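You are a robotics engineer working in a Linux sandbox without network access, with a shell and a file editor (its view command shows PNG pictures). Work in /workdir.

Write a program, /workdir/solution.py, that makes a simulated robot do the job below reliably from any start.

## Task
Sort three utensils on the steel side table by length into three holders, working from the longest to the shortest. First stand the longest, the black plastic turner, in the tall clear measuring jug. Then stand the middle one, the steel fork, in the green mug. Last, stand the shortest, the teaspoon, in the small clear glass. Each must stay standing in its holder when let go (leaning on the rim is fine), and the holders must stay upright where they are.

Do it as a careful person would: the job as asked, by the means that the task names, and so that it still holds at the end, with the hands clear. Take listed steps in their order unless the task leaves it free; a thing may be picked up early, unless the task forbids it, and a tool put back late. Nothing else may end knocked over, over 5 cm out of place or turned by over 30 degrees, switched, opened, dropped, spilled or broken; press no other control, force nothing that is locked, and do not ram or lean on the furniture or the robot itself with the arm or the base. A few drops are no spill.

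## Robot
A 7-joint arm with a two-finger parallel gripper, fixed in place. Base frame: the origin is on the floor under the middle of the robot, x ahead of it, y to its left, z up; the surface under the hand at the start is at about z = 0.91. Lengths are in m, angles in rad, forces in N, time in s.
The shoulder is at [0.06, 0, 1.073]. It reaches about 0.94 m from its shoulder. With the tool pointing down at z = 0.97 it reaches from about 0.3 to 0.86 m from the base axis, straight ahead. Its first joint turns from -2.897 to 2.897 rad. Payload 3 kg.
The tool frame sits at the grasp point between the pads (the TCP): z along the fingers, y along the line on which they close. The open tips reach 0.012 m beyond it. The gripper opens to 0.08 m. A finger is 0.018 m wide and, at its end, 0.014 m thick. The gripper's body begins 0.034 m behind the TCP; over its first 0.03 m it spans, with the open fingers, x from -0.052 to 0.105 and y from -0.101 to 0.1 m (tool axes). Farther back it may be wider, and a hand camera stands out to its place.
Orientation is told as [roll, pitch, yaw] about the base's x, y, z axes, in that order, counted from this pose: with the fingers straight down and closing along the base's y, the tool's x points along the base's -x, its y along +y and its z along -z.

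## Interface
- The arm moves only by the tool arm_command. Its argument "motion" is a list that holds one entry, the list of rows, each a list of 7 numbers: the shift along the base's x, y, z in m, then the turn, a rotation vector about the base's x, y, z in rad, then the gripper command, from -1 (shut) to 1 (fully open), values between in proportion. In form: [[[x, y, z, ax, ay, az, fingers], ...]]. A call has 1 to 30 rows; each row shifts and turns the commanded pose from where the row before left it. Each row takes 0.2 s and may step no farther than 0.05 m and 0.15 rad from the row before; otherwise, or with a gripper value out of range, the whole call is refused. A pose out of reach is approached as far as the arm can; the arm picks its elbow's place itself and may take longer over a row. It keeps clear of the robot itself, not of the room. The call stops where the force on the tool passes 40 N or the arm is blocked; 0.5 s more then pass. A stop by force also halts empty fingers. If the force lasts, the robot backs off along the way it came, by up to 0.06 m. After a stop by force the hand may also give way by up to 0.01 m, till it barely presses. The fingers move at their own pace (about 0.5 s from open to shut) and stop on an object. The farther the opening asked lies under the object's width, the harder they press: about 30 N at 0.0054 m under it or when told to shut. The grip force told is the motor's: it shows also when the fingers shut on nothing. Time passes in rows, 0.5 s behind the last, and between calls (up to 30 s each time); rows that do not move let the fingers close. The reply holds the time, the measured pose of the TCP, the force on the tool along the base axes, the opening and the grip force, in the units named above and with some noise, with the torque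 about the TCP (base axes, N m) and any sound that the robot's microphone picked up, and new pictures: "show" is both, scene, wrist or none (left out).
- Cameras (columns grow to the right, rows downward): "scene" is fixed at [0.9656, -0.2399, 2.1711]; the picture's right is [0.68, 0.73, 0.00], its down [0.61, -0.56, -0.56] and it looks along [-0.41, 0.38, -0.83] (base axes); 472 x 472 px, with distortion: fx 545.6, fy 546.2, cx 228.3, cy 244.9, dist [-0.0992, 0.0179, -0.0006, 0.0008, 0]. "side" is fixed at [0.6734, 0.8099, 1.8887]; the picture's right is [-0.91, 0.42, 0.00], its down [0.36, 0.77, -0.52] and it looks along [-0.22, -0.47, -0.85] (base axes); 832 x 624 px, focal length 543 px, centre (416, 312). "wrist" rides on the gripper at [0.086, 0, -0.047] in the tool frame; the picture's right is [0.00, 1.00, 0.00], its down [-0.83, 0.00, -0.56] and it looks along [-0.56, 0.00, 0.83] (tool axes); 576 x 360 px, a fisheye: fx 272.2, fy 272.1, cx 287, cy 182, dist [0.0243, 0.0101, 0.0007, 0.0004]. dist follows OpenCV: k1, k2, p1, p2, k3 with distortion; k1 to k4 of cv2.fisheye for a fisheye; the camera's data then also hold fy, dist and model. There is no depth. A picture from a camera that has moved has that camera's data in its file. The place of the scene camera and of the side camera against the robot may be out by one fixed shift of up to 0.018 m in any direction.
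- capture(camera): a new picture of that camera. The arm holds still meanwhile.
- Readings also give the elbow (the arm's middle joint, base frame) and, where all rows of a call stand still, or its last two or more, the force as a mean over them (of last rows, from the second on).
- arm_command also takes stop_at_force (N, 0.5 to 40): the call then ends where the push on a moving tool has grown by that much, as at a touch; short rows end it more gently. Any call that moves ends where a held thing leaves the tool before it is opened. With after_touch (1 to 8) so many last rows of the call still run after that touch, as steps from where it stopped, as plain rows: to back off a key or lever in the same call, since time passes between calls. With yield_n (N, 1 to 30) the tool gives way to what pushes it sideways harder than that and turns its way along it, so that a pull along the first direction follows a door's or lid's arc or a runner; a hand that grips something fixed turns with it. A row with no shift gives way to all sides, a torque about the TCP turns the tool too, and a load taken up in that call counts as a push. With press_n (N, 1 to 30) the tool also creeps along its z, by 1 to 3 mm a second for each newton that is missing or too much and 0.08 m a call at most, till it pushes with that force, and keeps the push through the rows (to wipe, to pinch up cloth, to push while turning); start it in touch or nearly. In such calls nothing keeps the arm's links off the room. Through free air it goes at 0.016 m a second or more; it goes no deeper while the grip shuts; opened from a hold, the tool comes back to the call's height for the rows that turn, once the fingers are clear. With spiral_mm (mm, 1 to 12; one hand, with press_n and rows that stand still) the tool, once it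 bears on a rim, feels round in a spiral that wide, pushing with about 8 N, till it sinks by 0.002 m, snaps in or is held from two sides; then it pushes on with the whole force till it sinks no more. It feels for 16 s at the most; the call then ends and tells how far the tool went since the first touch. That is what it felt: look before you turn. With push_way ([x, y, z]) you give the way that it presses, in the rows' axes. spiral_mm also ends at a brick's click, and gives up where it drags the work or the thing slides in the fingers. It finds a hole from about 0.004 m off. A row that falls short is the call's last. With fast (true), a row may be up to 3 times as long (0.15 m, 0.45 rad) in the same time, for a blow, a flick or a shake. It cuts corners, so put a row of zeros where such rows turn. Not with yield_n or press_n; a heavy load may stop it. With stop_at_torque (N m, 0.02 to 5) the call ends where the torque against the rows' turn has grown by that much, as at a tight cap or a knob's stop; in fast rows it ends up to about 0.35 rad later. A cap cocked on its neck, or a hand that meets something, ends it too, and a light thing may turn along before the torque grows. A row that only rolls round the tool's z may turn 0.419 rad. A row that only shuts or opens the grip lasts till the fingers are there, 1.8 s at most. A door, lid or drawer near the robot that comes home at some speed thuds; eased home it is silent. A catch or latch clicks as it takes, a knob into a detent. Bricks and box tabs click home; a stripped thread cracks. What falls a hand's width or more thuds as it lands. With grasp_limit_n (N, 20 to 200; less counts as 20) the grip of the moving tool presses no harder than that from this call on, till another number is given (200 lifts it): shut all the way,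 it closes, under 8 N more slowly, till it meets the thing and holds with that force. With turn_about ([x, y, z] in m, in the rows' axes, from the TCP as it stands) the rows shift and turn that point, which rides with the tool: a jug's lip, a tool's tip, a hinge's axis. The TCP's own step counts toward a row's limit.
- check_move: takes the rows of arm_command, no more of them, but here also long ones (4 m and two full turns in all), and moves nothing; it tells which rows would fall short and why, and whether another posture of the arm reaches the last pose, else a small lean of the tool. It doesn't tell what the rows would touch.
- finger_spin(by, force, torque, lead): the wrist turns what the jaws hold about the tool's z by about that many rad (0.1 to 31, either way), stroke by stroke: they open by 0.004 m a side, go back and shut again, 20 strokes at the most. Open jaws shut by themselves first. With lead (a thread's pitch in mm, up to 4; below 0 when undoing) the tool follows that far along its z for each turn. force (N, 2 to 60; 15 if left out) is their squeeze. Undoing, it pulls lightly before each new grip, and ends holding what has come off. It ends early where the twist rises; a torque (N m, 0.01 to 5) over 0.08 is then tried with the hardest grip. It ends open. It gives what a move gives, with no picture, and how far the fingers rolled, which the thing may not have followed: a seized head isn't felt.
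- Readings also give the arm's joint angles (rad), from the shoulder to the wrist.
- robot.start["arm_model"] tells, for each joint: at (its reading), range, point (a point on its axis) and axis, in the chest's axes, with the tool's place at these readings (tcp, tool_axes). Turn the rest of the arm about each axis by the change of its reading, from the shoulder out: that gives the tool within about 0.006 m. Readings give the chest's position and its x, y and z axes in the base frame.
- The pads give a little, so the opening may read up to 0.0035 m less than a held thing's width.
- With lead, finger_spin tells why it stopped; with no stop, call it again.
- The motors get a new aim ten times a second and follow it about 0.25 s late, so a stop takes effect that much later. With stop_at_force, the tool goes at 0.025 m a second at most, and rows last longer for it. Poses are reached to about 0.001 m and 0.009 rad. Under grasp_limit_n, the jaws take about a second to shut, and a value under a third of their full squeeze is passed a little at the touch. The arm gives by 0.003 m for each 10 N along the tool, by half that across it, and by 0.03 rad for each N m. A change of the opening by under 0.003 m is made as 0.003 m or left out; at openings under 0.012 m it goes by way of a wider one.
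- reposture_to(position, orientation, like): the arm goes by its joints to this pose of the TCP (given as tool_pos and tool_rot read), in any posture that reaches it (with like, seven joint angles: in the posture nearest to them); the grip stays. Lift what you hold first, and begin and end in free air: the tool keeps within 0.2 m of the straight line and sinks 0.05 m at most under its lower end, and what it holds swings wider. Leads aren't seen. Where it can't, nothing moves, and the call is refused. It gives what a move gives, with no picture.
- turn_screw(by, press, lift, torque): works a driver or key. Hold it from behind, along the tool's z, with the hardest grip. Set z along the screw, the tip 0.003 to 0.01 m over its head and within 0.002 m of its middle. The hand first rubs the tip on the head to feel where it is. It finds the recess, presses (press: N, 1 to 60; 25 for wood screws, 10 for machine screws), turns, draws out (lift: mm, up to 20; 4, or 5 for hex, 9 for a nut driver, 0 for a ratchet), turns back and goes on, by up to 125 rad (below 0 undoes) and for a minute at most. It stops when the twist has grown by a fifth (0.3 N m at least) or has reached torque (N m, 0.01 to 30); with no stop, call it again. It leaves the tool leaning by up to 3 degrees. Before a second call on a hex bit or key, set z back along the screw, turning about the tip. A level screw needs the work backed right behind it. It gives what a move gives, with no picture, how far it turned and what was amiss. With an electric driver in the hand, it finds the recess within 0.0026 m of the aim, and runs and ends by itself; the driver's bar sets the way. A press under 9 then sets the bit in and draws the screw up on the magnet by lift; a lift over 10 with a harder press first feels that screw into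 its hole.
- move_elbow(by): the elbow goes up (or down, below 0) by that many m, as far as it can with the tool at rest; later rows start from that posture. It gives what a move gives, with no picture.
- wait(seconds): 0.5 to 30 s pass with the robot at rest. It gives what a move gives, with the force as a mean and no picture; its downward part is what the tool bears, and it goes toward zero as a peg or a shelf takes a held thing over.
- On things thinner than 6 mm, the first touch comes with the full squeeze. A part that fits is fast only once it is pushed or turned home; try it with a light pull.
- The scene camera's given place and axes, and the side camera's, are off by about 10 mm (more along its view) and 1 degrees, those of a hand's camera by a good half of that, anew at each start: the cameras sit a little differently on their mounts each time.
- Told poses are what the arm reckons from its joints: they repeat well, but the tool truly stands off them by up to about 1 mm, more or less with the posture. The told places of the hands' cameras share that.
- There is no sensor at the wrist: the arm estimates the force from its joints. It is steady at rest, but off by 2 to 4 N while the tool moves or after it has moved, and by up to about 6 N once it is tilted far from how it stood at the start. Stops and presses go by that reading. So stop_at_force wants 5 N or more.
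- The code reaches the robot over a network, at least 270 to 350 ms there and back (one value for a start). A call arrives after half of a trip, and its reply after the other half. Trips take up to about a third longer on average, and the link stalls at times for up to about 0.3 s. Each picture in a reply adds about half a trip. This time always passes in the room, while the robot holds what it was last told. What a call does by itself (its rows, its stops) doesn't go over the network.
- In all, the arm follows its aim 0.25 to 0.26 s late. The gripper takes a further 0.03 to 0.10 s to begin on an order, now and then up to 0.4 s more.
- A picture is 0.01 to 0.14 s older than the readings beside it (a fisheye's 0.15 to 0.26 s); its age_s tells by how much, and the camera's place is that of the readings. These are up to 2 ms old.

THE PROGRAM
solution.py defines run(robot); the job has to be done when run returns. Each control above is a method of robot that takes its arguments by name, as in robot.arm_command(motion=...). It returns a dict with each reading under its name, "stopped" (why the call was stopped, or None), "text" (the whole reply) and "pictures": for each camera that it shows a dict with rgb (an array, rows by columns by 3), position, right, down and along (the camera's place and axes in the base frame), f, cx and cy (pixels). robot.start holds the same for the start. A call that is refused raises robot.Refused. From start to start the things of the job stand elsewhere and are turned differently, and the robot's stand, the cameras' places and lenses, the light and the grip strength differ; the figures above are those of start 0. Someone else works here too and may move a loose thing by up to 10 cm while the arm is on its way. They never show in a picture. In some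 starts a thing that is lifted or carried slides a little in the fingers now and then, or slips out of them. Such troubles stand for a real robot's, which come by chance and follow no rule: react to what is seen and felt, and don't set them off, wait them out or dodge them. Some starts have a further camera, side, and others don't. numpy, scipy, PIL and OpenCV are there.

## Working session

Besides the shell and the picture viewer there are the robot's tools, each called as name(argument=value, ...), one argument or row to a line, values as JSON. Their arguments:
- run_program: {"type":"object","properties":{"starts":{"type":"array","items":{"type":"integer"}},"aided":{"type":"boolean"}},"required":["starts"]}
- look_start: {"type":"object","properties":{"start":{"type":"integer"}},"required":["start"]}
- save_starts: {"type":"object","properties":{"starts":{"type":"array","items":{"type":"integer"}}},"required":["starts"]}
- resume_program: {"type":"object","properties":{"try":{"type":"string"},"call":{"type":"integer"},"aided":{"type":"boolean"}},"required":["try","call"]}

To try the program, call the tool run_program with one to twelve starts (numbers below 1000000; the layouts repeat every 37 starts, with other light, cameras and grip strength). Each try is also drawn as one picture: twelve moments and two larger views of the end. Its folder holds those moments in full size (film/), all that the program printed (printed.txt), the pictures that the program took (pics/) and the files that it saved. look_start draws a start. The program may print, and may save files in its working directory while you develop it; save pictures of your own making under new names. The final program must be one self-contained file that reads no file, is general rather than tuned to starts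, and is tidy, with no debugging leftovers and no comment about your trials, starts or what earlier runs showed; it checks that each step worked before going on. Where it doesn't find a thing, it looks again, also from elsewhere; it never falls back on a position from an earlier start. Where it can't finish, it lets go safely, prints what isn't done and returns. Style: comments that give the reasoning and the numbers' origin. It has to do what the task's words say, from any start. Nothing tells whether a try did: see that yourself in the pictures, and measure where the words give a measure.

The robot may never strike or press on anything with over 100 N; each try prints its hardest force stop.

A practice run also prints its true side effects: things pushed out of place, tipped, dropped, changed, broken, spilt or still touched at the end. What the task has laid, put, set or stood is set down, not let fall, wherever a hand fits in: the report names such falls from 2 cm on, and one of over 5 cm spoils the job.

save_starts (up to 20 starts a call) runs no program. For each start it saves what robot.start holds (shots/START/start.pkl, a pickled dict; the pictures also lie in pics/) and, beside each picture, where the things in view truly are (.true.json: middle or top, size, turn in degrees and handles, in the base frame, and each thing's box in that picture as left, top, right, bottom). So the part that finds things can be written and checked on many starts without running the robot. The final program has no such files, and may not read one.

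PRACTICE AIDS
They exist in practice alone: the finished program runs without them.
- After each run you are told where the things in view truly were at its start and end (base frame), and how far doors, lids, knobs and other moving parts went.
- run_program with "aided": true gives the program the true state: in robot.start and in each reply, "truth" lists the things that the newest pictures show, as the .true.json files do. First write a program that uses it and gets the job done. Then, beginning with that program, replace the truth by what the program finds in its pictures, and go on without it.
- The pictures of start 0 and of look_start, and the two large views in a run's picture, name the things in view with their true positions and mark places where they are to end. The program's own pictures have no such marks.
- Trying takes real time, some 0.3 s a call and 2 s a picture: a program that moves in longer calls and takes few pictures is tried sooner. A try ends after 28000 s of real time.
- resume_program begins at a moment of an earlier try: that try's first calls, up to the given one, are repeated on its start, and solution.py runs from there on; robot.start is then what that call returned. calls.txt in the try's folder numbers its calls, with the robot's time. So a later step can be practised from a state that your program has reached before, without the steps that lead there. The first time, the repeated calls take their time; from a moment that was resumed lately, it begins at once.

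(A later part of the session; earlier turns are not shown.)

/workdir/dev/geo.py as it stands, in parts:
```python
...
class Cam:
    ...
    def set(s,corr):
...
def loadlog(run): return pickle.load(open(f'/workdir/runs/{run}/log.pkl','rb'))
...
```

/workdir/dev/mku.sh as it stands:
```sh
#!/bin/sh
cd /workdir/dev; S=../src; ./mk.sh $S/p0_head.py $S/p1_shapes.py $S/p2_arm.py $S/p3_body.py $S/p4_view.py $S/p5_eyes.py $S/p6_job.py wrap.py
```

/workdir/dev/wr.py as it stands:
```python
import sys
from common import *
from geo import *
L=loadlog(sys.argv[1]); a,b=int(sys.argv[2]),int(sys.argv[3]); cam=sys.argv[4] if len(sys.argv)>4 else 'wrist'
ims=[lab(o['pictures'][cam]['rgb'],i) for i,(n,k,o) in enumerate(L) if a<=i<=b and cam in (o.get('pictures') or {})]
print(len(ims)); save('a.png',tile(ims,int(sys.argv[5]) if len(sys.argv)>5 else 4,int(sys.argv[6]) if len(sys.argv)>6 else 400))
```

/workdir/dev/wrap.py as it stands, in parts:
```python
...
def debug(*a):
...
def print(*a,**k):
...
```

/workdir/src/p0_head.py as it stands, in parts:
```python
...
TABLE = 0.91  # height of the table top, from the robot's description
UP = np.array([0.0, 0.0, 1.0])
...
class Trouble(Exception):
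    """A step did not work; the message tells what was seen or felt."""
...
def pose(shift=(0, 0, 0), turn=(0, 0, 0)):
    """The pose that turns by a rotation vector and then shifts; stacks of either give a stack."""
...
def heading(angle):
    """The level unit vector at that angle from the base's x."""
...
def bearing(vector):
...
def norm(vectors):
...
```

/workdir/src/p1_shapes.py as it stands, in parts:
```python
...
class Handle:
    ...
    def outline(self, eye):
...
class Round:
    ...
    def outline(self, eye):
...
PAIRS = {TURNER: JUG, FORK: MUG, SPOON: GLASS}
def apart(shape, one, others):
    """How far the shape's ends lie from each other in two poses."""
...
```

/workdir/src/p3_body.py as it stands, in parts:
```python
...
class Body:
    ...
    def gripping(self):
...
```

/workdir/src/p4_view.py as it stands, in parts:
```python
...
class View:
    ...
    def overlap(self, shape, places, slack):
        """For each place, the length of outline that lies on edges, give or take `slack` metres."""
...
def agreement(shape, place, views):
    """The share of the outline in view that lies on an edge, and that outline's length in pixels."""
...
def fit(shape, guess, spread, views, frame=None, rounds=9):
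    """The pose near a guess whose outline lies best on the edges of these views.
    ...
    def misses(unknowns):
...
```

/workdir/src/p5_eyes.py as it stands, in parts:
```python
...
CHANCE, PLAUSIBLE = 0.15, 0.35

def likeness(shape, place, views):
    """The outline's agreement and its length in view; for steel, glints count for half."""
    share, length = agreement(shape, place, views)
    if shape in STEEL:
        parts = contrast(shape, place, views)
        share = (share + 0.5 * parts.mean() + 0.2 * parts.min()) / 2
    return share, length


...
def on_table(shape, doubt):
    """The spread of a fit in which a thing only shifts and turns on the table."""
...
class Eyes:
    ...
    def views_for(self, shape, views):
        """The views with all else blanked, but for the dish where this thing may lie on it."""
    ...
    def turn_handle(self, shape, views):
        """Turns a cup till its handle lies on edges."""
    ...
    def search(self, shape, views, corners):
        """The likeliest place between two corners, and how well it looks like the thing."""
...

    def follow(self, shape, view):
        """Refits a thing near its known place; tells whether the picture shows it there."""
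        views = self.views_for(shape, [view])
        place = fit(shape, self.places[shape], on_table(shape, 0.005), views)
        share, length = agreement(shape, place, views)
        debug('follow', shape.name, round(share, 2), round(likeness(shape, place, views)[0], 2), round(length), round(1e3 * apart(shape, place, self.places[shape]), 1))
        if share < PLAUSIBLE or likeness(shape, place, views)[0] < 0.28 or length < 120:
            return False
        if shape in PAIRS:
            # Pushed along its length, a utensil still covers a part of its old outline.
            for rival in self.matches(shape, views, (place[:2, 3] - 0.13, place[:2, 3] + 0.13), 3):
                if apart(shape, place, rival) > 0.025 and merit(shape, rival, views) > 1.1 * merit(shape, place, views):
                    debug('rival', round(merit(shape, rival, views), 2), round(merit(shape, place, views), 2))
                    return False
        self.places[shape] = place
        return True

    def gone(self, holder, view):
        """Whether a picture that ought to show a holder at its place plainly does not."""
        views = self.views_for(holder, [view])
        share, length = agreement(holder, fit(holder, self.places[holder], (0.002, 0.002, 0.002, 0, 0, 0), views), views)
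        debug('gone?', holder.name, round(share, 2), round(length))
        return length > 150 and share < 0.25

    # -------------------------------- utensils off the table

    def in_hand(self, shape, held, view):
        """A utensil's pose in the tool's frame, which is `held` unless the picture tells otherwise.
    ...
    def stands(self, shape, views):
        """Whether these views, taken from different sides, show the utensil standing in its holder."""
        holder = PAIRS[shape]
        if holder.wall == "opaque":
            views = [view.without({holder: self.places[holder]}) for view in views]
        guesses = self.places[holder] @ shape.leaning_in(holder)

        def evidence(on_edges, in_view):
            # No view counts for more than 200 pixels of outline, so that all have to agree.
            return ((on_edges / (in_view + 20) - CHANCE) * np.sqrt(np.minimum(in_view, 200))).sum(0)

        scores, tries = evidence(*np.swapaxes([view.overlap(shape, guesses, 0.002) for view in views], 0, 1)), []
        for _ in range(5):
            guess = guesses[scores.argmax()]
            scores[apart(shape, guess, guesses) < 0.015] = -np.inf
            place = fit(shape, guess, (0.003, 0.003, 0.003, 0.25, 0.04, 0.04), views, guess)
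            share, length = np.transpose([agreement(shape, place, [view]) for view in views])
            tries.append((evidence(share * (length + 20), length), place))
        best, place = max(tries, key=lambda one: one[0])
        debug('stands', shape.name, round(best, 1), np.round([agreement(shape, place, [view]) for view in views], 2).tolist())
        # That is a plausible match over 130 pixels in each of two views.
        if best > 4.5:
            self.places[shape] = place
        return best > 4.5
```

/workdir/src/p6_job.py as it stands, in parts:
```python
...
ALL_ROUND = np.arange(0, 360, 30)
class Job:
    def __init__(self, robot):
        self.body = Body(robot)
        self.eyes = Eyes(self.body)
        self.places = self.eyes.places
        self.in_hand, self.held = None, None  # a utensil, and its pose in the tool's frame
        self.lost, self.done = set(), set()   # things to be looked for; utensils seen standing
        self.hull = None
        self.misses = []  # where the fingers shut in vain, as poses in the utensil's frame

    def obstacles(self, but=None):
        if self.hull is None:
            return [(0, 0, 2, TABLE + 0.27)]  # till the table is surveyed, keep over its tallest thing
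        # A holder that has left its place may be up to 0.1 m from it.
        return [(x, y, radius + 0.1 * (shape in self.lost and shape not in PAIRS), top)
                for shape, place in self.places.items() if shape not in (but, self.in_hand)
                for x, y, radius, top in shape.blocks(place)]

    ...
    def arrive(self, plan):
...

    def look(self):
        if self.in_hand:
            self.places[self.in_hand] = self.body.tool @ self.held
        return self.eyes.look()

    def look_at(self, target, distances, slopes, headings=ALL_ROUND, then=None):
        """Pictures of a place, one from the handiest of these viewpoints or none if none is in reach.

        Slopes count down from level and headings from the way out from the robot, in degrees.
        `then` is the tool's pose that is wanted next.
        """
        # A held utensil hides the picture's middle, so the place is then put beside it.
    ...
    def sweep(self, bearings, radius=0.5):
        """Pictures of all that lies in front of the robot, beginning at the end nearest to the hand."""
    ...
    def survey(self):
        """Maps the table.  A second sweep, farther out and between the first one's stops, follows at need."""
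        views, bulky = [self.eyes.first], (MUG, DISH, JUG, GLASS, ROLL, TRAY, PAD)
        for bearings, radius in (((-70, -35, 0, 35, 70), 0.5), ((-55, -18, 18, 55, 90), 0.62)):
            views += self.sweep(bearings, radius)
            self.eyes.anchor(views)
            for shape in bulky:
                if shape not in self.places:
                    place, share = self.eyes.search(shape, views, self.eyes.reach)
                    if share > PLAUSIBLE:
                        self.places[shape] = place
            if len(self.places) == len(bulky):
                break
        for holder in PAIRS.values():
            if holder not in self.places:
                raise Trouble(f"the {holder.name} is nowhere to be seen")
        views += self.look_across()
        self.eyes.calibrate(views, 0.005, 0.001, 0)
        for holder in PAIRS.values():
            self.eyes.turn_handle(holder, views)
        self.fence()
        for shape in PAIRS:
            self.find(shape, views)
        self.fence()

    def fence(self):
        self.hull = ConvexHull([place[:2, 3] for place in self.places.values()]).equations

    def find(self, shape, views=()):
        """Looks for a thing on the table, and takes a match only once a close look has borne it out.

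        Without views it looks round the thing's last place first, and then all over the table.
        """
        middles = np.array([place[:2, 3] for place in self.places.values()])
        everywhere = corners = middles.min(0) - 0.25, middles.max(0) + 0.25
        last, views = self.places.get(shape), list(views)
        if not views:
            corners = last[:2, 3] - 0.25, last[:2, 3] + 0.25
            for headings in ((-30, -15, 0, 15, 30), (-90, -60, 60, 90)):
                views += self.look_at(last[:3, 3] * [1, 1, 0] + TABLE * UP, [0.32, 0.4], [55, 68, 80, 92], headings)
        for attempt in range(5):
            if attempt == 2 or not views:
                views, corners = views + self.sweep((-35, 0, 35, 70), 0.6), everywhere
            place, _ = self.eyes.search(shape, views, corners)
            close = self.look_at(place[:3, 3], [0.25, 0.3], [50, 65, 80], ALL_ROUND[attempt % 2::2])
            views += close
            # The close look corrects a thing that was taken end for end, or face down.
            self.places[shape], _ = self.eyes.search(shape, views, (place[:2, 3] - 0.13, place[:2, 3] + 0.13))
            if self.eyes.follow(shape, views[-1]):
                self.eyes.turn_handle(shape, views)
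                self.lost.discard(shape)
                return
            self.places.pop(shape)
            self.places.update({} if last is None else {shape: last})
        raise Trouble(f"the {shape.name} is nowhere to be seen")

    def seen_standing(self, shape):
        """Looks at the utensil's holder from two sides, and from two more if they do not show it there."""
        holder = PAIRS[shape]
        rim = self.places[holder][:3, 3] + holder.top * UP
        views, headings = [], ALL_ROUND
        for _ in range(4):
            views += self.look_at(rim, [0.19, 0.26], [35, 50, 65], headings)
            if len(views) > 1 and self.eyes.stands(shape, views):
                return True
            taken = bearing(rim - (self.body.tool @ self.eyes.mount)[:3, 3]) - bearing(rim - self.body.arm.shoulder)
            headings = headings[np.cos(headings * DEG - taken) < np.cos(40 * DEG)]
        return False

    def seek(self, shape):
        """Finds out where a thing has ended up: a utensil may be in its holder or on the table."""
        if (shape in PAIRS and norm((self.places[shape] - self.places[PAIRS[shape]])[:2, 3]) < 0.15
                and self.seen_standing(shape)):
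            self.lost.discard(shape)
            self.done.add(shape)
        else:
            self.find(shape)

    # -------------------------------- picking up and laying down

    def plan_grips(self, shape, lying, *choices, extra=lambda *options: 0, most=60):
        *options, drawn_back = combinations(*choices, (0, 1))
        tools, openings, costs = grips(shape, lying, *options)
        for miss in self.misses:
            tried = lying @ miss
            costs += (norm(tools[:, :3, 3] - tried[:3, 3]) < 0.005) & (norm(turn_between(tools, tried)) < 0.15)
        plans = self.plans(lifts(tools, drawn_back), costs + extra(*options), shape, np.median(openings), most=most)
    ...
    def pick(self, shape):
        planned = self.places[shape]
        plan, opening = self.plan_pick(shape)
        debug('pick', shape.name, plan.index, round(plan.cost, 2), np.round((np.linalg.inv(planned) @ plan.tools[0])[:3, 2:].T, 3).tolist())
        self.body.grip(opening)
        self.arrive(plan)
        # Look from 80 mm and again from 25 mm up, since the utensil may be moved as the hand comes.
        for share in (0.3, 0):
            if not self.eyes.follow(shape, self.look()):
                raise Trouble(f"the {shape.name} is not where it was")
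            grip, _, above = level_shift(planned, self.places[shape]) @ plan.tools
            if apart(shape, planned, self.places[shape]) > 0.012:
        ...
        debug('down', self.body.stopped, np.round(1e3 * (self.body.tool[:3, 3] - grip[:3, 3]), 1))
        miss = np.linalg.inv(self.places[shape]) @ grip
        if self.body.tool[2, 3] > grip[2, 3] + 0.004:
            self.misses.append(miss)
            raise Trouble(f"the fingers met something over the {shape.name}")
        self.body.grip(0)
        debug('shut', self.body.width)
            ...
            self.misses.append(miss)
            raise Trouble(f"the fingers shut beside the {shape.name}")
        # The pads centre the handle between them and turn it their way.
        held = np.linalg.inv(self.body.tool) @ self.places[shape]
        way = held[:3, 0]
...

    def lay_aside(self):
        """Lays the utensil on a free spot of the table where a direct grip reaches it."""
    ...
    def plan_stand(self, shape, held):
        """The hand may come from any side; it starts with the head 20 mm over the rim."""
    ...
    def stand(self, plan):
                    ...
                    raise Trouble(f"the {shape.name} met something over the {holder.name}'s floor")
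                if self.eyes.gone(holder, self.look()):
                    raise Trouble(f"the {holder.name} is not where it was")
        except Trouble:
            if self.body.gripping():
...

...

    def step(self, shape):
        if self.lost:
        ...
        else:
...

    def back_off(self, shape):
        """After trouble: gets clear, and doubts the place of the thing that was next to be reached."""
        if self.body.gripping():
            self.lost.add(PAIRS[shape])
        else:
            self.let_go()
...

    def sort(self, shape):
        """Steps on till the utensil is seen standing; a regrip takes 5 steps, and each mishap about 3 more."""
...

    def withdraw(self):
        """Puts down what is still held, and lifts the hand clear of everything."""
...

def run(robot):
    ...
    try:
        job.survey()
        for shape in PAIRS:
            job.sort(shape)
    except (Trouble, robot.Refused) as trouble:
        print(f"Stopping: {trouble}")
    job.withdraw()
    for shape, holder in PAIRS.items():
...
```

```bash
cd /workdir/src; python - <<'E'
p='p5_eyes.py'; s=open(p).read()
a=s.index('    def follow(self'); b=s.index('    def gone(self')
s=s[:a]+'''    def follow(self, shape, view):
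        """Refits a thing near its known place; tells whether the picture shows it there.

        Only edges count, since from close by the table's own highlights outshine the steel's.
        """
        views = self.views_for(shape, [view])
        place = fit(shape, self.places[shape], on_table(shape, 0.005), views)
        share, length = agreement(shape, place, views)
        debug('follow', shape.name, round(share, 2), round(likeness(shape, place, views)[0], 2), round(length), round(1e3 * apart(shape, place, self.places[shape]), 1))
        if share < 2 * CHANCE or length < 120:
            return False
        # Pushed along its length, a utensil still covers a part of its old outline.
        for shift in np.linspace(-0.1, 0.1, 16) if shape in PAIRS else ():
            rival = fit(shape, pose(shift * heading(bearing(place[:3, 0]))) @ place, on_table(shape, 0.004), views, rounds=5)
            if (apart(shape, place, rival) > 0.012
                    and evidence(*agreement(shape, rival, views)) > 1.08 * evidence(share, length)):
                debug('rival', agreement(shape, rival, views), apart(shape, place, rival))
                return False
        self.places[shape] = place
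        return True

    def confirm(self, shape, view):
        """As `follow`, for a thing that has just been found, which must also look its part."""
        return (self.follow(shape, view)
                and likeness(shape, self.places[shape], self.views_for(shape, [view]))[0] > PLAUSIBLE)

'''+s[b:]
s=s.replace('''def likeness(shape, place, views):''','''def evidence(share, length):
    """An agreement's excess over chance, which is the surer the more pixels of outline it rests on."""
    return (share - CHANCE) * np.sqrt(length)


def likeness(shape, place, views):''')
s=s.replace('''        def evidence(on_edges, in_view):
            # No view counts for more than 200 pixels of outline, so that all have to agree.
            return ((on_edges / (in_view + 20) - CHANCE) * np.sqrt(np.minimum(in_view, 200))).sum(0)

        scores, tries = evidence(*np.swapaxes([view.overlap(shape, guesses, 0.002) for view in views], 0, 1)), []
''','''        def total(shares, lengths):
            # No view counts for more than 200 pixels of outline, so that all have to agree.
            return evidence(shares, np.minimum(lengths, 200)).sum(0)

        on_edges, in_view = np.swapaxes([view.overlap(shape, guesses, 0.002) for view in views], 0, 1)
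        scores, tries = total(on_edges / (in_view + 20), in_view), []
''')
s=s.replace('''            share, length = np.transpose([agreement(shape, place, [view]) for view in views])
            tries.append((evidence(share * (length + 20), length), place))
''','''            tries.append((total(*np.transpose([agreement(shape, place, [view]) for view in views])), place))
''')
s=s.replace('''        views = self.views_for(holder, [view])
        share, length = agreement(holder, fit(holder, self.places[holder], (0.002, 0.002, 0.002, 0, 0, 0), views), views)
        debug('gone?', holder.name, round(share, 2), round(length))
''','''        views = self.views_for(holder, [view])
        share, length = agreement(holder, fit(holder, self.places[holder], (0.002, 0.002, 0.002, 0, 0, 0), views), views)
        if length > 150 and share < 0.35: debug('gone?', holder.name, round(share, 2), round(length))
''')
open(p,'w').write(s)

p='p6_job.py'; s=open(p).read()
def rep(a,b):
    global s
    assert s.count(a)==1,(s.count(a),a)
    s=s.replace(a,b)
rep('''        self.hull = None
        self.misses = []  # where the fingers shut in vain, as poses in the utensil's frame
''','''        self.overview = []                    # the survey's pictures
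        self.spots, self.hull = [], None      # where things were found, and the polygon round them
        self.misses = []                      # grips that came to nothing, in the utensil's frame
''')
rep('''    def look(self):
        if self.in_hand:
            self.places[self.in_hand] = self.body.tool @ self.held
        return self.eyes.look()
''','''    def look(self):
        """A picture.  Every one is checked for a holder that has been moved, lest the arm run into it."""
        if self.in_hand:
            self.places[self.in_hand] = self.body.tool @ self.held
        view = self.eyes.look()
        for holder in PAIRS.values():
            if self.overview and holder not in self.lost and self.eyes.gone(holder, view):
                self.lost.add(holder)
                raise Trouble(f"the {holder.name} is not where it was")
        return view
''')
rep('''        if self.hull is None:
            return [(0''','''        if not self.overview:
            return [(0''')
rep('''        self.fence()
        for shape in PAIRS:
            self.find(shape, views)
        self.fence()

    def fence(self):
        self.hull = ConvexHull([place[:2, 3] for place in self.places.values()]).equations
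''','''        self.fence(*self.places.values())
        self.overview, self.lost = views, set(PAIRS)

    def fence(self, *places):
        self.spots += [place[:2, 3] for place in places]
        self.hull = ConvexHull(self.spots).equations
''')
a=s.index('    def find(self'); b=s.index('    def seen_standing')
s=s[:a]+'''    def find(self, shape):
        """Looks for a thing on the table, and takes a match only once a close look has borne it out.

        It begins with the survey's pictures, or with new ones round the thing's last place; after
        two misses it sweeps over the whole table again.
        """
        everywhere = np.min(self.spots, 0) - 0.25, np.max(self.spots, 0) + 0.25
        last, views, corners = self.places.get(shape), list(self.overview), everywhere
        if last is not None:
            views, corners = [], (last[:2, 3] - 0.25, last[:2, 3] + 0.25)
            for headings in ((-30, -15, 0, 15, 30), (-90, -60, 60, 90)):
                views += self.look_at(last[:3, 3] * [1, 1, 0] + TABLE * UP, [0.32, 0.4], [55, 68, 80, 92], headings)
        for attempt in range(5):
            if attempt == 2 or not views:
                views, corners = views + self.sweep((-35, 0, 35, 70), 0.6), everywhere
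            place, _ = self.eyes.search(shape, views, corners)
            views += self.look_at(place[:3, 3], [0.25, 0.3], [50, 65, 80], ALL_ROUND[attempt % 2::2])
            # The close look corrects a thing that was taken end for end, or face down.
            self.places[shape], _ = self.eyes.search(shape, views, (place[:2, 3] - 0.13, place[:2, 3] + 0.13))
            if self.eyes.confirm(shape, views[-1]):
                self.eyes.turn_handle(shape, views)
                self.fence(self.places[shape])
                return
            self.places.pop(shape)
            self.places.update({} if last is None else {shape: last})
        raise Trouble(f"the {shape.name} is nowhere to be seen")

'''+s[b:]
a=s.index('    def seek(self'); b=s.index('    # -------------------------------- picking')
s=s[:a]+'''    def seek(self, shape):
        """Finds out where a thing has ended up: a utensil may be in its holder or on the table."""
        if (shape in PAIRS and shape in self.places
                and norm((self.places[shape] - self.places[PAIRS[shape]])[:2, 3]) < 0.15 and self.seen_standing(shape)):
            self.done.add(shape)
        else:
            self.find(shape)
        self.lost.discard(shape)
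        # What stood in a holder that was moved has to be seen in it again.
        for utensil in [utensil for utensil in self.done if PAIRS[utensil] is shape]:
            self.places[utensil] = pose((self.places[shape] - self.places[utensil])[:3, 3] * [1, 1, 0]) @ self.places[utensil]
            self.done.remove(utensil)
            self.lost.add(utensil)

'''+s[b:]
rep('''        self.body.grip(opening)
        self.arrive(plan)
''','''        self.misses.append(np.linalg.inv(planned) @ plan.tools[0])
        self.body.grip(opening)
        self.arrive(plan)
''')
rep('''        miss = np.linalg.inv(self.places[shape]) @ grip
        if self.body.tool[2, 3] > grip[2, 3] + 0.004:
            self.misses.append(miss)
''','''        if self.body.tool[2, 3] > grip[2, 3] + 0.004:
''')
rep('''            self.misses.append(miss)
            raise Trouble(f"the fingers shut beside the {shape.name}")
''','''            raise Trouble(f"the fingers shut beside the {shape.name}")
        self.misses.clear()
''')
rep('''                if self.eyes.gone(holder, self.look()):
                    raise Trouble(f"the {holder.name} is not where it was")
''','''                self.look()  # which makes sure that the holder is still there
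''')
a=s.index('    def step(self'); b=s.index('    def back_off')
s=s[:a]+'''    def step(self):
        """Does the next thing that is due for the longest utensil that does not stand yet."""
        shape = self.in_hand or self.next_utensil()
        if not self.overview:
            self.survey()
        elif self.lost:
            self.seek(next(thing for thing in (*PAIRS.values(), *PAIRS) if thing in self.lost))
        elif not self.in_hand:
            self.pick(shape)
        elif shape is self.next_utensil() and (plan := self.plan_stand(shape, self.held)):
            self.stand(plan)
        else:
            self.lay_aside()

    def next_utensil(self):
        return next((shape for shape in PAIRS if shape not in self.done), None)

'''+s[b:]
rep('''    def back_off(self, shape):
        """After trouble: gets clear, and doubts the place of the thing that was next to be reached."""
        if self.body.gripping():
            self.lost.add(PAIRS[shape])
''','''    def back_off(self):
        """After trouble: gets clear, and doubts the place of the thing that was next to be reached."""
        shape = self.in_hand or self.next_utensil()
        if self.body.gripping():
            self.lost.add(PAIRS[shape])
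''')
a=s.index('    def sort(self'); b=s.index('    def withdraw')
s=s[:a]+'''    def sort(self):
        """Steps on till all three are seen standing: that takes 13 to 19 steps, and each mishap about 3 more."""
        for _ in range(60):
            try:
                self.step()
            except Trouble as trouble:
                print(f"Trouble: {trouble}.")
                self.back_off()
            if not self.next_utensil():
                return

'''+s[b:]
rep('''        job.survey()
        for shape in PAIRS:
            job.sort(shape)
    except (Trouble, robot.Refused) as trouble:
        print(f"Stopping: {trouble}")
''','''        job.sort()
    except robot.Refused as refusal:
        print(f"The robot refused a call: {refusal}")
''')
open(p,'w').write(s)
E
cd ../dev; ./mku.sh; cat > audit.py <<'E'
# from aided logs: falls at release, slides in the fingers, slips, moved things
import sys,glob,numpy as np
from geo import loadlog
from scipy.spatial.transform import Rotation as R
N={'black turner':'tu','fork':'fo','teaspoon':'sp','measuring jug':'JUG','tea mug':'MUG','small glass':'GL'}
for d in sorted(g for p in sys.argv[1:] for g in glob.glob('/workdir/runs/'+p)):
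    run=d.split('/')[-1]; L=loadlog(run); out=[]; prev={}; last=None; grip=None
    for i,(n,k,o) in enumerate(L):
        tr={N[t['name']]:np.array(t['centre']) for t in o.get('truth') or [] if t['name'] in N}
        if o.get('tool_pos') is None: prev.update(tr); continue
        p=np.array(o['tool_pos']); shut=o['finger_force']>10 and o['grip_width']>.001
        if shut and not grip:
            c=[u for u in ('tu','fo','sp') if u in tr]; u=min(c,key=lambda u:np.linalg.norm(tr[u]-p)) if c else None; grip=[u,o['clock'],0]
        if grip: grip[2]+=np.linalg.norm(p-np.array(last['tool_pos']))
        if grip and not shut:
            u=grip[0]
            if o['grip_width']<.002: out.append(f"SLIP {u}@{i} {o['clock']-grip[1]:.0f}s {grip[2]*100:.0f}cm z{p[2]:.2f}")
            elif u in tr and u in prev: out.append(f"{u} {1e3*(prev[u][2]-tr[u][2]):.0f}")
            grip=None
        for h in ('JUG','MUG','GL'):
            if h in tr and h in prev and np.linalg.norm(tr[h]-prev[h])>.0025: out.append(f'{h}>{1e3*np.linalg.norm(tr[h]-prev[h]):.0f}@{i}')
        if o['stopped']: out.append(f'stop@{i}')
        prev.update(tr); last=o
    print(run,' | '.join(out))
E
python audit.py '011*' '012*'
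```

```text
011_start0 tu 0 | stop@80 | tu 11 | fo 0 | fo 17 | sp 12
011_start7 tu 0 | tu 11 | fo 18 | sp 0 | sp 11
012_start11 tu 0 | tu 6 | fo 16 | sp 13
012_start13 tu 0 | stop@84 | tu 11 | fo 15 | sp 13
012_start15 tu 0 | tu 11 | fo 0 | fo 16 | sp 15
012_start16 MUG>59@43 | tu 0 | tu 11 | fo 16 | SLIP sp@169 2s 8cm z1.01 | sp 13
012_start2 tu 0 | tu 11 | stop@119 | fo 15
012_start4 tu 0 | SLIP tu@73 4s 18cm z1.05 | stop@73 | sp 0 | fo 18 | sp 14
012_start5 tu 0 | tu 6 | fo 17
012_start9 tu 0 | tu 11 | fo 16 | sp 0 | sp 13
```

```bash
cd /workdir/dev; python - <<'E'
from geo import *
for run in ('012_start4','012_start9'):
  L=loadlog(run)
  for i,(n,k,o) in enumerate(L):
    if n=='arm_command' and i>2 and L[i-1][0]=='capture' and L[i-2][2].get('finger_force',0)>10 and o['finger_force']<10:
        for j in (i-1,i,i+1):
            for t in L[j][2]['truth']:
                if t['name'] in('fork','teaspoon','black turner') and t['tilt']>40 and np.linalg.norm(np.array(t['centre'])-o['tool_pos'])<.12: print(j,{k:v for k,v in t.items() if k not in('box','boxes')})
E
sed -n '/pick turner 0/,/pick fork/p' ../runs/012_start4/debug.txt | awk '$2!="route"' | cut -c1-140;  python tl.py 012_start4 70 80 turner
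```

```text
108 {'name': 'black turner', 'centre': [0.709, 0.163, 1.02], 'size': [0.211, 0.084, 0.025], 'yaw': -30.0, 'tilt': 80, 'foot_top_z': [0.914, 1.126]}
109 {'name': 'black turner', 'centre': [0.726, 0.156, 1.009], 'size': [0.211, 0.084, 0.025], 'yaw': -24.0, 'tilt': 57, 'foot_top_z': [0.914, 1.104]}
110 {'name': 'black turner', 'centre': [0.726, 0.156, 1.009], 'size': [0.211, 0.084, 0.025], 'yaw': -24.0, 'tilt': 57, 'foot_top_z': [0.914, 1.104]}
139 {'name': 'fork', 'centre': [0.401, 0.226, 1.016], 'size': [0.195, 0.025, 0.022], 'yaw': 1.0, 'tilt': 83, 'foot_top_z': [0.918, 1.114], 'handles': [[0.394, 0.226, 1.042]]}
140 {'name': 'fork', 'centre': [0.387, 0.225, 0.998], 'size': [0.195, 0.025, 0.022], 'yaw': 0.0, 'tilt': 60, 'foot_top_z': [0.907, 1.088], 'handles': [[0.37, 0.225, 1.019]]}
141 {'name': 'fork', 'centre': [0.387, 0.225, 0.998], 'size': [0.195, 0.025, 0.022], 'yaw': 0.0, 'tilt': 60, 'foot_top_z': [0.907, 1.088], 'handles': [[0.37, 0.225, 1.019]]}
169 {'name': 'teaspoon', 'centre': [0.29, 0.67, 0.989], 'size': [0.14, 0.029, 0.014], 'yaw': -13.0, 'tilt': 82, 'foot_top_z': [0.918, 1.059], 'handles': [[0.287, 0.67, 1.008]]}
170 {'name': 'teaspoon', 'centre': [0.284, 0.67, 0.975], 'size': [0.14, 0.029, 0.014], 'yaw': -12.0, 'tilt': 58, 'foot_top_z': [0.912, 1.038], 'handles': [[0.274, 0.672, 0.992]]}
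171 {'name': 'teaspoon', 'centre': [0.284, 0.67, 0.975], 'size': [0.14, 0.029, 0.014], 'yaw': -12.0, 'tilt': 58, 'foot_top_z': [0.912, 1.038], 'handles': [[0.274, 0.672, 0.992]]}
95 {'name': 'black turner', 'centre': [0.68, 0.178, 1.02], 'size': [0.211, 0.084, 0.025], 'yaw': -15.0, 'tilt': 80, 'foot_top_z': [0.914, 1.126]}
96 {'name': 'black turner', 'centre': [0.696, 0.175, 1.009], 'size': [0.211, 0.084, 0.025], 'yaw': -16.0, 'tilt': 57, 'foot_top_z': [0.914, 1.104]}
97 {'name': 'black turner', 'centre': [0.696, 0.175, 1.009], 'size': [0.211, 0.084, 0.025], 'yaw': -16.0, 'tilt': 57, 'foot_top_z': [0.914, 1.104]}
141 {'name': 'fork', 'centre': [0.356, 0.22, 1.014], 'size': [0.195, 0.025, 0.022], 'yaw': 28.0, 'tilt': 82, 'foot_top_z': [0.915, 1.112], 'handles': [[0.349, 0.216, 1.04]]}
142 {'name': 'fork', 'centre': [0.343, 0.212, 0.998], 'size': [0.195, 0.025, 0.022], 'yaw': 30.0, 'tilt': 61, 'foot_top_z': [0.908, 1.088], 'handles': [[0.329, 0.204, 1.02]]}
143 {'name': 'fork', 'centre': [0.343, 0.212, 0.998], 'size': [0.195, 0.025, 0.022], 'yaw': 30.0, 'tilt': 61, 'foot_top_z': [0.908, 1.088], 'handles': [[0.329, 0.204, 1.02]]}
187 {'name': 'teaspoon', 'centre': [0.431, 0.548, 0.989], 'size': [0.14, 0.029, 0.014], 'yaw': -79.0, 'tilt': 81, 'foot_top_z': [0.919, 1.059], 'handles': [[0.43, 0.551, 1.008]]}
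188 {'name': 'teaspoon', 'centre': [0.432, 0.554, 0.976], 'size': [0.14, 0.029, 0.014], 'yaw': -79.0, 'tilt': 58, 'foot_top_z': [0.912, 1.039], 'handles': [[0.43, 0.564, 0.992]]}
189 {'name': 'teaspoon', 'centre': [0.432, 0.554, 0.976], 'size': [0.14, 0.029, 0.014], 'yaw': -79.0, 'tilt': 58, 'foot_top_z': [0.912, 1.039], 'handles': [[0.43, 0.564, 0.992]]}
61 pick turner 0 0.65 [[0.574, -0.0, -0.819], [-0.085, -0.0, 0.018]]
67 follow turner 0.86 0.86 639 2.1
69 follow turner 0.61 0.61 778 1.0
70 down None [-0.4  0.3 -0.7]
71 shut 0.025
73 PRINT turner: the utensil slipped out of the fingers
82 search turner [0.471 0.583] [  0.81 798.09] [3.53, 2.27, 2.52, 1.84, 1.21, 0.66]
84 search turner [0.471 0.583] [   0.84 1201.16] [4.05, 2.67, 3.22, 2.04, 1.66, 1.0]
84 follow turner 0.85 0.85 402 0.4
84 pick turner 3 1.78 [[0.454, -0.0, -0.891], [-0.085, 0.0, 0.018]]
91 follow turner 0.85 0.85 561 1.0
93 follow turner 0.57 0.57 733 1.2
94 down None [-0.5 -0.1 -0.8]
95 shut 0.025
100 hand 0.85 0.89 12
100 follow measuring jug 0.5 0.5 730 0.2
100 stand turner 22 1.68
104 hand 0.84 0.88 10
105 in None [ 0.1 -0.  -1.6] 0.025
106 gone? measuring jug 0.48 40
107 in None [-0.  -0.1  1. ] 0.025
108 gone? measuring jug 0.48 750
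117 stands turner 18.3 [[0.8, 499.83], [0.79, 561.29]]
117 pick fork 0 0.54 [[0.572, -0.0, -0.82], [-0.028, 0.0, 0.016]]
70 arm_c 120.3 [0.4354, 0.5411, 0.9277] 0.0379 0.2   
71 arm_c 121.7 [0.4351, 0.5411, 0.9277] 0.025 19.6   black turner ([0.418, 0.625, 0.923], -79.0, 0) 
72 arm_c 123.6 [0.4355, 0.5405, 1.0084] 0.025 20.3   black turner ([0.419, 0.625, 1.004], -79.0, 1) 
73 repos 125.8 [0.5123, 0.5008, 1.0454] 0.0 15.3 the held thing left the tool; the commanded pose is now the measured o  black turner ([0.471, 0.581, 0.922], -65.0, 4) 
74 arm_c 127.2 [0.5086, 0.5032, 1.0435] 0.0161 0.1   black turner ([0.47, 0.582, 0.923], -65.0, 0) 
75 arm_c 128.7 [0.508, 0.4912, 1.0919] 0.0161 0.1   
76 repos 130.9 [0.49, 0.4922, 1.1086] 0.0161 0.0   
77 repos 132.9 [0.4729, 0.4931, 1.1252] 0.0161 0.1   
78 repos 134.8 [0.4564, 0.4935, 1.1397] 0.0161 0.0   
80 repos 137.6 [0.5081, 0.4943, 1.1394] 0.0161 0.0   
```

run_program(
  starts=[2,5,17,19,21,22,23,24],
  aided=true,
)

```text
start 2: the program ran to its end; ended at 322 s after 174 calls; force stops 0; side effects: none; picture: runs/013_start2/film.png
truly, at the start (base frame, m): black turner middle [0.222, 0.394, 0.932], turned -85.0 degrees; measuring jug middle [0.548, 0.058, 0.982], turned -127.0 degrees; fork middle [0.525, 0.401, 0.921], turned 135.0 degrees; tea mug middle [0.446, 0.337, 0.957], turned -22.0 degrees; teaspoon middle [0.709, 0.426, 0.917], turned -166.0 degrees; small glass middle [0.639, 0.649, 0.95], turned -6.0 degrees
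truly, at the end (base frame, m): black turner middle [0.575, 0.054, 1.009], turned -42.0 degrees; measuring jug middle [0.549, 0.057, 0.982], turned -127.0 degrees; fork middle [0.404, 0.337, 0.998], turned 15.0 degrees; tea mug middle [0.446, 0.337, 0.957], turned -22.0 degrees; teaspoon middle [0.657, 0.654, 0.975], turned -163.0 degrees; small glass middle [0.639, 0.649, 0.95], turned -6.0 degrees; greasing pad middle [0.403, 0.827, 0.942], turned 135.0 degrees
The turner stands in the measuring jug.
The fork stands in the green mug.
The teaspoon stands in the small glass.

start 5: the program ran to its end; ended at 462 s after 269 calls; force stops 0; side effects: none; picture: runs/013_start5/film.png
truly, at the start (base frame, m): black turner middle [0.186, 0.288, 0.932], turned -85.0 degrees; measuring jug middle [0.579, -0.139, 0.982], turned -82.0 degrees; fork middle [0.699, 0.047, 0.921], turned -33.0 degrees; tea mug middle [0.43, 0.182, 0.957], turned 102.0 degrees; teaspoon middle [0.655, 0.537, 0.917], turned -139.0 degrees; small glass middle [0.68, 0.252, 0.95], turned -84.0 degrees; white dish middle [0.172, 0.337, 0.921], turned 135.0 degrees
truly, at the end (base frame, m): black turner middle [0.593, -0.142, 1.009], turned -48.0 degrees; measuring jug middle [0.579, -0.139, 0.982], turned -82.0 degrees; fork middle [0.421, 0.188, 0.998], turned -63.0 degrees; tea mug middle [0.43, 0.182, 0.957], turned 102.0 degrees; teaspoon middle [0.686, 0.269, 0.975], turned -108.0 degrees; small glass middle [0.68, 0.252, 0.95], turned -84.0 degrees; kitchen roll middle [0.965, 0.095, 1.025], turned 135.0 degrees
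Trouble: the utensil slipped out of the fingers.
Trouble: the teaspoon is not where it was.
Trouble: the utensil slipped out of the fingers.
Trouble: the arm fell short: None.
Trouble: the teaspoon is not where it was.
The turner stands in the measuring jug.
The fork stands in the green mug.
The teaspoon stands in the small glass.

start 17: the program ran to its end; ended at 350 s after 191 calls; force stops 0; side effects: none; picture: runs/013_start17/film.png
truly, at the start (base frame, m): black turner middle [0.186, 0.288, 0.932], turned -85.0 degrees; measuring jug middle [0.654, -0.155, 0.982], turned -109.0 degrees; fork middle [0.763, 0.159, 0.921], turned -132.0 degrees; tea mug middle [0.435, 0.07, 0.957], turned 100.0 degrees; teaspoon middle [0.662, 0.369, 0.917], turned -131.0 degrees; small glass middle [0.452, 0.487, 0.95], turned -162.0 degrees
truly, at the end (base frame, m): black turner middle [0.674, -0.16, 1.009], turned -49.0 degrees; measuring jug middle [0.654, -0.155, 0.982], turned -109.0 degrees; fork middle [0.412, 0.054, 0.997], turned -1.0 degrees; tea mug middle [0.436, 0.07, 0.957], turned 100.0 degrees; teaspoon middle [0.434, 0.492, 0.975], turned -13.0 degrees; small glass middle [0.452, 0.487, 0.95], turned -162.0 degrees; greasing pad middle [0.368, 0.721, 0.942], turned 135.0 degrees; white dish middle [0.172, 0.337, 0.921], turned 135.0 degrees
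Trouble: the turner is not where it was.
Trouble: the utensil slipped out of the fingers.
The turner stands in the measuring jug.
The fork stands in the green mug.
The teaspoon stands in the small glass.

start 19: the program ran to its end; ended at 354 s after 193 calls; force stops 0; side effects: none; picture: runs/013_start19/film.png
truly, at the start (base frame, m): black turner middle [0.186, 0.358, 0.932], turned -85.0 degrees; measuring jug middle [0.689, -0.088, 0.982], turned 172.0 degrees; fork middle [0.674, 0.292, 0.921], turned 175.0 degrees; tea mug middle [0.468, 0.282, 0.957], turned -122.0 degrees; teaspoon middle [0.325, 0.623, 0.917], turned 87.0 degrees; small glass middle [0.558, 0.578, 0.95], turned 137.0 degrees
truly, at the end (base frame, m): black turner middle [0.726, -0.109, 1.011], turned -48.0 degrees; measuring jug middle [0.69, -0.088, 0.982], turned 172.0 degrees; fork middle [0.455, 0.284, 0.998], turned 31.0 degrees; tea mug middle [0.469, 0.282, 0.957], turned -122.0 degrees; teaspoon middle [0.553, 0.595, 0.975], turned -75.0 degrees; small glass middle [0.558, 0.578, 0.95], turned 137.0 degrees; greasing pad middle [0.368, 0.792, 0.942], turned 135.0 degrees
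Trouble: the turner is not where it was.
Trouble: the utensil slipped out of the fingers.
The turner stands in the measuring jug.
The fork stands in the green mug.
The teaspoon stands in the small glass.

start 21: the program ran to its end; ended at 300 s after 169 calls; force stops 0; side effects: none; picture: runs/013_start21/film.png
truly, at the start (base frame, m): black turner middle [0.151, 0.394, 0.932], turned -85.0 degrees; measuring jug middle [0.464, 0.003, 0.982], turned 122.0 degrees; fork middle [0.609, 0.203, 0.921], turned 173.0 degrees; tea mug middle [0.419, 0.301, 0.957], turned -26.0 degrees; teaspoon middle [0.419, 0.499, 0.917], turned 63.0 degrees; small glass middle [0.573, 0.457, 0.95], turned 63.0 degrees
truly, at the end (base frame, m): black turner middle [0.496, -0.017, 1.01], turned -15.0 degrees; measuring jug middle [0.465, 0.003, 0.982], turned 122.0 degrees; fork middle [0.377, 0.3, 0.998], turned 16.0 degrees; tea mug middle [0.419, 0.3, 0.957], turned -26.0 degrees; teaspoon middle [0.571, 0.475, 0.976], turned -86.0 degrees; small glass middle [0.573, 0.457, 0.95], turned 63.0 degrees
Trouble: the utensil slipped out of the fingers.
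The turner stands in the measuring jug.
The fork stands in the green mug.
The teaspoon stands in the small glass.

start 22: the program ran to its end; ended at 284 s after 145 calls; force stops 0; side effects: none; picture: runs/013_start22/film.png
truly, at the start (base frame, m): black turner middle [0.222, 0.394, 0.932], turned -85.0 degrees; measuring jug middle [0.595, 0.013, 0.982], turned 73.0 degrees; fork middle [0.494, 0.314, 0.921], turned 110.0 degrees; tea mug middle [0.709, 0.226, 0.957], turned 34.0 degrees; teaspoon middle [0.361, 0.67, 0.917], turned -62.0 degrees; small glass middle [0.551, 0.668, 0.95], turned -49.0 degrees
truly, at the end (base frame, m): black turner middle [0.607, -0.02, 1.009], turned -50.0 degrees; measuring jug middle [0.595, 0.013, 0.982], turned 73.0 degrees; fork middle [0.717, 0.204, 0.998], turned 153.0 degrees; tea mug middle [0.708, 0.226, 0.957], turned 34.0 degrees; teaspoon middle [0.547, 0.686, 0.975], turned -77.0 degrees; small glass middle [0.551, 0.668, 0.95], turned -49.0 degrees; greasing pad middle [0.403, 0.827, 0.942], turned 135.0 degrees
The turner stands in the measuring jug.
The fork stands in the green mug.
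The teaspoon stands in the small glass.

start 23: the program ran to its end; ended at 301 s after 169 calls; force stops 0; side effects: none; picture: runs/013_start23/film.png
truly, at the start (base frame, m): black turner middle [0.186, 0.288, 0.932], turned -85.0 degrees; measuring jug middle [0.559, -0.022, 0.982], turned 149.0 degrees; fork middle [0.75, 0.266, 0.921], turned 64.0 degrees; tea mug middle [0.461, 0.197, 0.957], turned 64.0 degrees; teaspoon middle [0.448, 0.417, 0.917], turned -84.0 degrees; small glass middle [0.52, 0.511, 0.95], turned 147.0 degrees
truly, at the end (base frame, m): black turner middle [0.578, -0.053, 1.009], turned -71.0 degrees; measuring jug middle [0.558, -0.023, 0.982], turned 148.0 degrees; fork middle [0.445, 0.206, 0.998], turned -75.0 degrees; tea mug middle [0.461, 0.197, 0.957], turned 64.0 degrees; teaspoon middle [0.519, 0.529, 0.975], turned -90.0 degrees; small glass middle [0.52, 0.512, 0.95], turned 147.0 degrees; greasing pad middle [0.368, 0.721, 0.942], turned 135.0 degrees
The turner stands in the measuring jug.
The fork stands in the green mug.
The teaspoon stands in the small glass.

start 24: the program ran to its end; ended at 295 s after 164 calls; force stops 0; side effects: none; picture: runs/013_start24/film.png
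truly, at the start (base frame, m): black turner middle [0.186, 0.429, 0.932], turned -85.0 degrees; measuring jug middle [0.502, 0.164, 0.982], turned -139.0 degrees; fork middle [0.696, 0.284, 0.921], turned -59.0 degrees; tea mug middle [0.449, 0.344, 0.957], turned -26.0 degrees; teaspoon middle [0.564, 0.499, 0.917], turned 178.0 degrees; small glass middle [0.238, 0.653, 0.95], turned -83.0 degrees; white dish middle [0.172, 0.478, 0.921], turned 135.0 degrees
truly, at the end (base frame, m): black turner middle [0.537, 0.168, 1.009], turned -14.0 degrees; measuring jug middle [0.502, 0.163, 0.982], turned -139.0 degrees; fork middle [0.406, 0.352, 0.997], turned -2.0 degrees; tea mug middle [0.448, 0.344, 0.957], turned -26.0 degrees; teaspoon middle [0.22, 0.651, 0.976], turned 4.0 degrees; small glass middle [0.238, 0.653, 0.95], turned -83.0 degrees; ham slice middle [0.079, 0.73, 0.958], its own corners [[0.12, 0.707, 0.952], [0.046, 0.764, 0.95], [0.043, 0.759, 0.953], [0.128, 0.703, 0.955]], 28% lying open; ham slice middle [0.114, 0.776, 0.956], its own corners [[0.149, 0.761, 0.956], [0.084, 0.808, 0.954], [0.067, 0.784, 0.958], [0.126, 0.736, 0.953]], 30% lying open; ham slice middle [0.107, 0.761, 0.95], its own corners [[0.164, 0.757, 0.95], [0.1, 0.819, 0.95], [0.047, 0.785, 0.95], [0.116, 0.704, 0.95]], 100% lying open; cured ham slice middle [0.052, 0.638, 0.953], its own corners [[0.07, 0.678, 0.953], [0.01, 0.621, 0.951], [0.033, 0.594, 0.957], [0.095, 0.654, 0.955]], 64% lying open; ham slice middle [0.037, 0.698, 0.95], its own corners [[0.097, 0.681, 0.95], [0.031, 0.755, 0.95], [-0.02, 0.719, 0.95], [0.042, 0.639, 0.95]], 100% lying open; drain shelf middle [0.037, 0.697, 0.931], turned 133.0 degrees; ham slice middle [0.009, 0.683, 0.961],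 its own corners [[0.026, 0.686, 0.976], [0.002, 0.709, 0.964], [-0.014, 0.664, 0.966], [0.021, 0.667, 0.969]], 46% lying open; ham slice middle [0.012, 0.704, 0.959], its own corners [[0.025, 0.691, 0.981], [0.003, 0.708, 0.974], [-0.017, 0.692, 0.954], [0.032, 0.68, 0.957]], 35% lying open; white dish middle [0.172, 0.478, 0.921], turned 135.0 degrees; ham pan middle [0.037, 0.697, 0.943], turned 133.0 degrees
Trouble: the teaspoon is not where it was.
The turner stands in the measuring jug.
The fork stands in the green mug.
The teaspoon stands in the small glass.
```

```bash
cd /workdir/dev; python - <<'E'
s=open('audit.py').read()
s=s.replace("if o['grip_width']<.002: out.append(f\"SLIP {u}@{i} {o['clock']-grip[1]:.0f}s {grip[2]*100:.0f}cm z{p[2]:.2f}\")","if o['grip_width']<.002: out.append(f\"SLIP {u}@{i} {o['clock']-grip[1]:.0f}s {grip[2]*100:.0f}cm z{p[2]:.2f}\"); slipped=i")
s=s.replace("        if o['stopped']:","""        for u in ('tu','fo','sp'):
            if u in tr and u in prev and not grip and i>slipped+2 and last['finger_force']<10 and np.linalg.norm(tr[u]-prev[u])>.004: out.append(f'{u}>{1e3*np.linalg.norm(tr[u]-prev[u]):.0f}@{i}')
        if i in T: out.append('"'+T[i]+'"@'+str(i))
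        if o['stopped']:""")
s=s.replace("grip=None\n    for","grip=None; slipped=-9\n    T={int(l.split()[0]):l.split(':',1)[1].strip()[4:26] for l in open(d+'/debug.txt') if 'PRINT' in l and ':' in l}\n    for")
s=s.replace("prev.update(tr); continue","\n            if i in T: out.append('\"'+T[i]+'\"@'+str(i))\n            continue")
s=s.replace("out.append(f\"{u} {1e3*(prev[u][2]-tr[u][2]):.0f}\")","out+=[f\"{u} fell {1e3*(prev[u][2]-tr[u][2]):.0f}\"]*bool(prev[u][2]-tr[u][2]>.0185)")
open('audit.py','w').write(s)
E
python audit.py '013*'; python st.py '013*' | cut -c1-260; grep -h -B3 -A3 "fell short" ../runs/013_start5/debug.txt; awk '$2=="route" && $5>0.003 || $2=="refused" || $2=="no"' ../runs/013*/debug.txt
```

```text
013_start17 "turner is not where it"@50 | SLIP sp@153 2s 7cm z0.99 | "utensil slipped out of"@153 | stop@153
013_start19 "turner is not where it"@51 | SLIP tu@69 2s 8cm z1.02 | "utensil slipped out of"@69 | stop@69
013_start2 stop@87
013_start21 SLIP tu@49 2s 8cm z1.02 | "utensil slipped out of"@49 | stop@49
013_start22 
013_start23 stop@83 | stop@118
013_start24 sp>76@125 | "teaspoon is not where "@126
013_start5 stop@89 | fo fell 20 | SLIP sp@139 2s 8cm z1.00 | "utensil slipped out of"@139 | stop@139 | sp>84@153 | "teaspoon is not where "@154 | SLIP sp@173 2s 8cm z1.00 | "utensil slipped out of"@173 | stop@173 | "arm fell short: None."@191 | "teaspoon is not where "@233
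('', 'hand') .41>.54:12 .46>.56:5 .59>.65:9 .68>.77:18 .71>.81:8 .7>.76:4 .7>.81:14
('fork', 'find') .38/.55 .42/.52 .46/.63 .46/.64 .47/.57 .5/.6 .54/.61 .56/.63
('fork', 'pick0') .5/.52 .52/.52 .53/.56 .55/.46 .56/.52 .57/.49 .57/.59 .63/.56
('fork', 'pick1') .54/.44 .58/.5 .6/.43 .61/.55 .62/.46 .65/.48 .67/.45 .68/.45
('fork', 'stands') 10.5 10.8 11.5 8.9 9.2 9.9
('green mug', 'gone') .34 .35
('green mug', 'holder') .55/.55 .57/.57 .6/.6 .61/.61 .62/.62 .66/.66
('measuring jug', 'gone') .33
('measuring jug', 'holder') .44/.44 .45/.45 .46/.46 .49/.49 .55/.55 .56/.56
('small glass', 'find') .27/.27 .28/.28 .6/.6
('small glass', 'holder') .5/.5 .54/.54 .56/.56 .58/.58 .6/.6 .61/.61
('teaspoon', 'find') .37/.54 .38/.45 .39/.42 .4/.3 .41/.54 .43/.6 .44/.51 .45/.48 .48/.63 .49/.5 .49/.65 .5/.65 .52/.51 .58/.63 .64/.73
('teaspoon', 'pick0') .23/.16! .41/.47 .44/.54 .46/.56 .48/.3 .48/.38 .5/.49 .5/.55 .51/.52 .51/.56 .51/.6 .52/.67 .53/.53 .54/.54 .55/.52 .55/.63 .56/.59
('teaspoon', 'pick1') .1/.04! .14/.05! .39/.27 .42/.41 .46/.35 .49/.53 .5/.51 .5/.53 .52/.35 .52/.53 .53/.41 .53/.46 .57/.39 .57/.62 .58/.46 .6/.41
('teaspoon', 'stands') 5.6 6.3 6.9 7.3 7.9 8.0 8.3 9.3
('turner', 'find') .72/.72 .73/.73 .74/.74 .75/.75 .76/.76 .77/.77 .8/.8 .81/.81 .82/.82
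('turner', 'pick0') .64/.64 .7/.7 .72/.72 .75/.75 .76/.76 .77/.77 .78/.78 .79/.79 .8/.8 .83/.83 .87/.87 .88/.88 .89/.89
('turner', 'pick1') .47/.47 .48/.48 .49/.49! .5/.5 .5/.5! .52/.52 .53/.53 .55/.55 .6/.6 .62/.62 .63/.63 .66/.66 .67/.67 .71/.71 .78/.78 .81/.81 .88/.88
('turner', 'stands') 14.7 15.2 16.2 17.7 18.1 18.2 19.1
188 follow teaspoon 0.42 0.41 643 1.1
189 down None [-0.9 -0.1 -0.6]
190 shut 0.0014
191 PRINT Trouble: the arm fell short: None.
191 route 0.0 -0.06 0.0 0.071
196 route 0.0 0.0 0.0 0.11
199 search small glass [0.453 0.228] [  0.26 124.59] [0.35, 0.32]
```

```bash
cd /workdir/dev; sed -n '/^13[0-9] pick teaspoon/,$p' ../runs/013_start5/debug.txt | awk '$2!="route"' | cut -c1-130; python tl.py 013_start5 185 235 teaspoon | cut -c1-150 | awk '$1<194 || NR%4==0'; grep -h "rival" ../runs/013*/debug.txt; python wr.py 013_start5 170 236 wrist 4 480
```

```text
185 repos 325.1 [0.6177, 0.5835, 1.0045] 0.0211 0.0   
187 arm_c 327.5 [0.6219, 0.5901, 0.9479] 0.0211 0.1   
189 arm_c 330.5 [0.6225, 0.5929, 0.9237] 0.0211 0.2   
190 arm_c 331.9 [0.6228, 0.5933, 0.9294] 0.0014 39.3   teaspoon ([0.611, 0.566, 0.92], -108.0, 92) 
191 arm_c 333.6 [0.6188, 0.5854, 0.9977] 0.0014 39.4   teaspoon ([0.606, 0.557, 0.989], -109.0, 91) 
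192 repos 335.8 [0.5522, 0.518, 1.0577] 0.0014 38.8   teaspoon ([0.533, 0.492, 1.052], -119.0, 85) 
193 repos 337.2 [0.5211, 0.4505, 1.1102] 0.0014 39.0   teaspoon ([0.497, 0.429, 1.104], -131.0, 83) 
194 repos 338.7 [0.5256, 0.3637, 1.1704] 0.0014 38.8   teaspoon ([0.497, 0.352, 1.162], -149.0, 81) 
198 repos 344.3 [0.5883, 0.3617, 1.2095] 0.0014 39.0   teaspoon ([0.56, 0.374, 1.198], 167.0, 77) 
202 captu       teaspoon ([0.4, 0.288, 1.133], 176.0, 73) 
206 repos 358.3 [0.32, 0.4435, 1.2999] 0.0014 39.4   teaspoon ([0.305, 0.415, 1.294], -118.0, 107) 
212 repos 366.9 [0.5242, 0.1833, 1.3291] 0.0014 38.9   teaspoon ([0.492, 0.175, 1.326], -154.0, 72) 
218 repos 377.5 [0.5049, -0.1427, 1.3094] 0.0014 39.5   teaspoon ([0.472, -0.142, 1.305], -170.0, 70) 
222 repos 383.3 [0.6308, 0.1553, 1.1194] 0.0014 39.0   teaspoon ([0.635, 0.126, 1.103], -74.0, 80) 
227 arm_c 393.2 [0.61, 0.076, 0.9297] 0.0014 39.0   teaspoon ([0.621, 0.046, 0.921], -66.0, 92) 
231 repos 400.6 [0.6107, 0.0767, 1.0072] 0.0204 0.1   
50 rival (np.float64(0.6191600092962557), np.float64(227.20780733799242)) 0.014279388662319361
51 rival (np.float64(0.6317690228935208), np.float64(272.4929325386255)) 0.013475253421467834
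16
```

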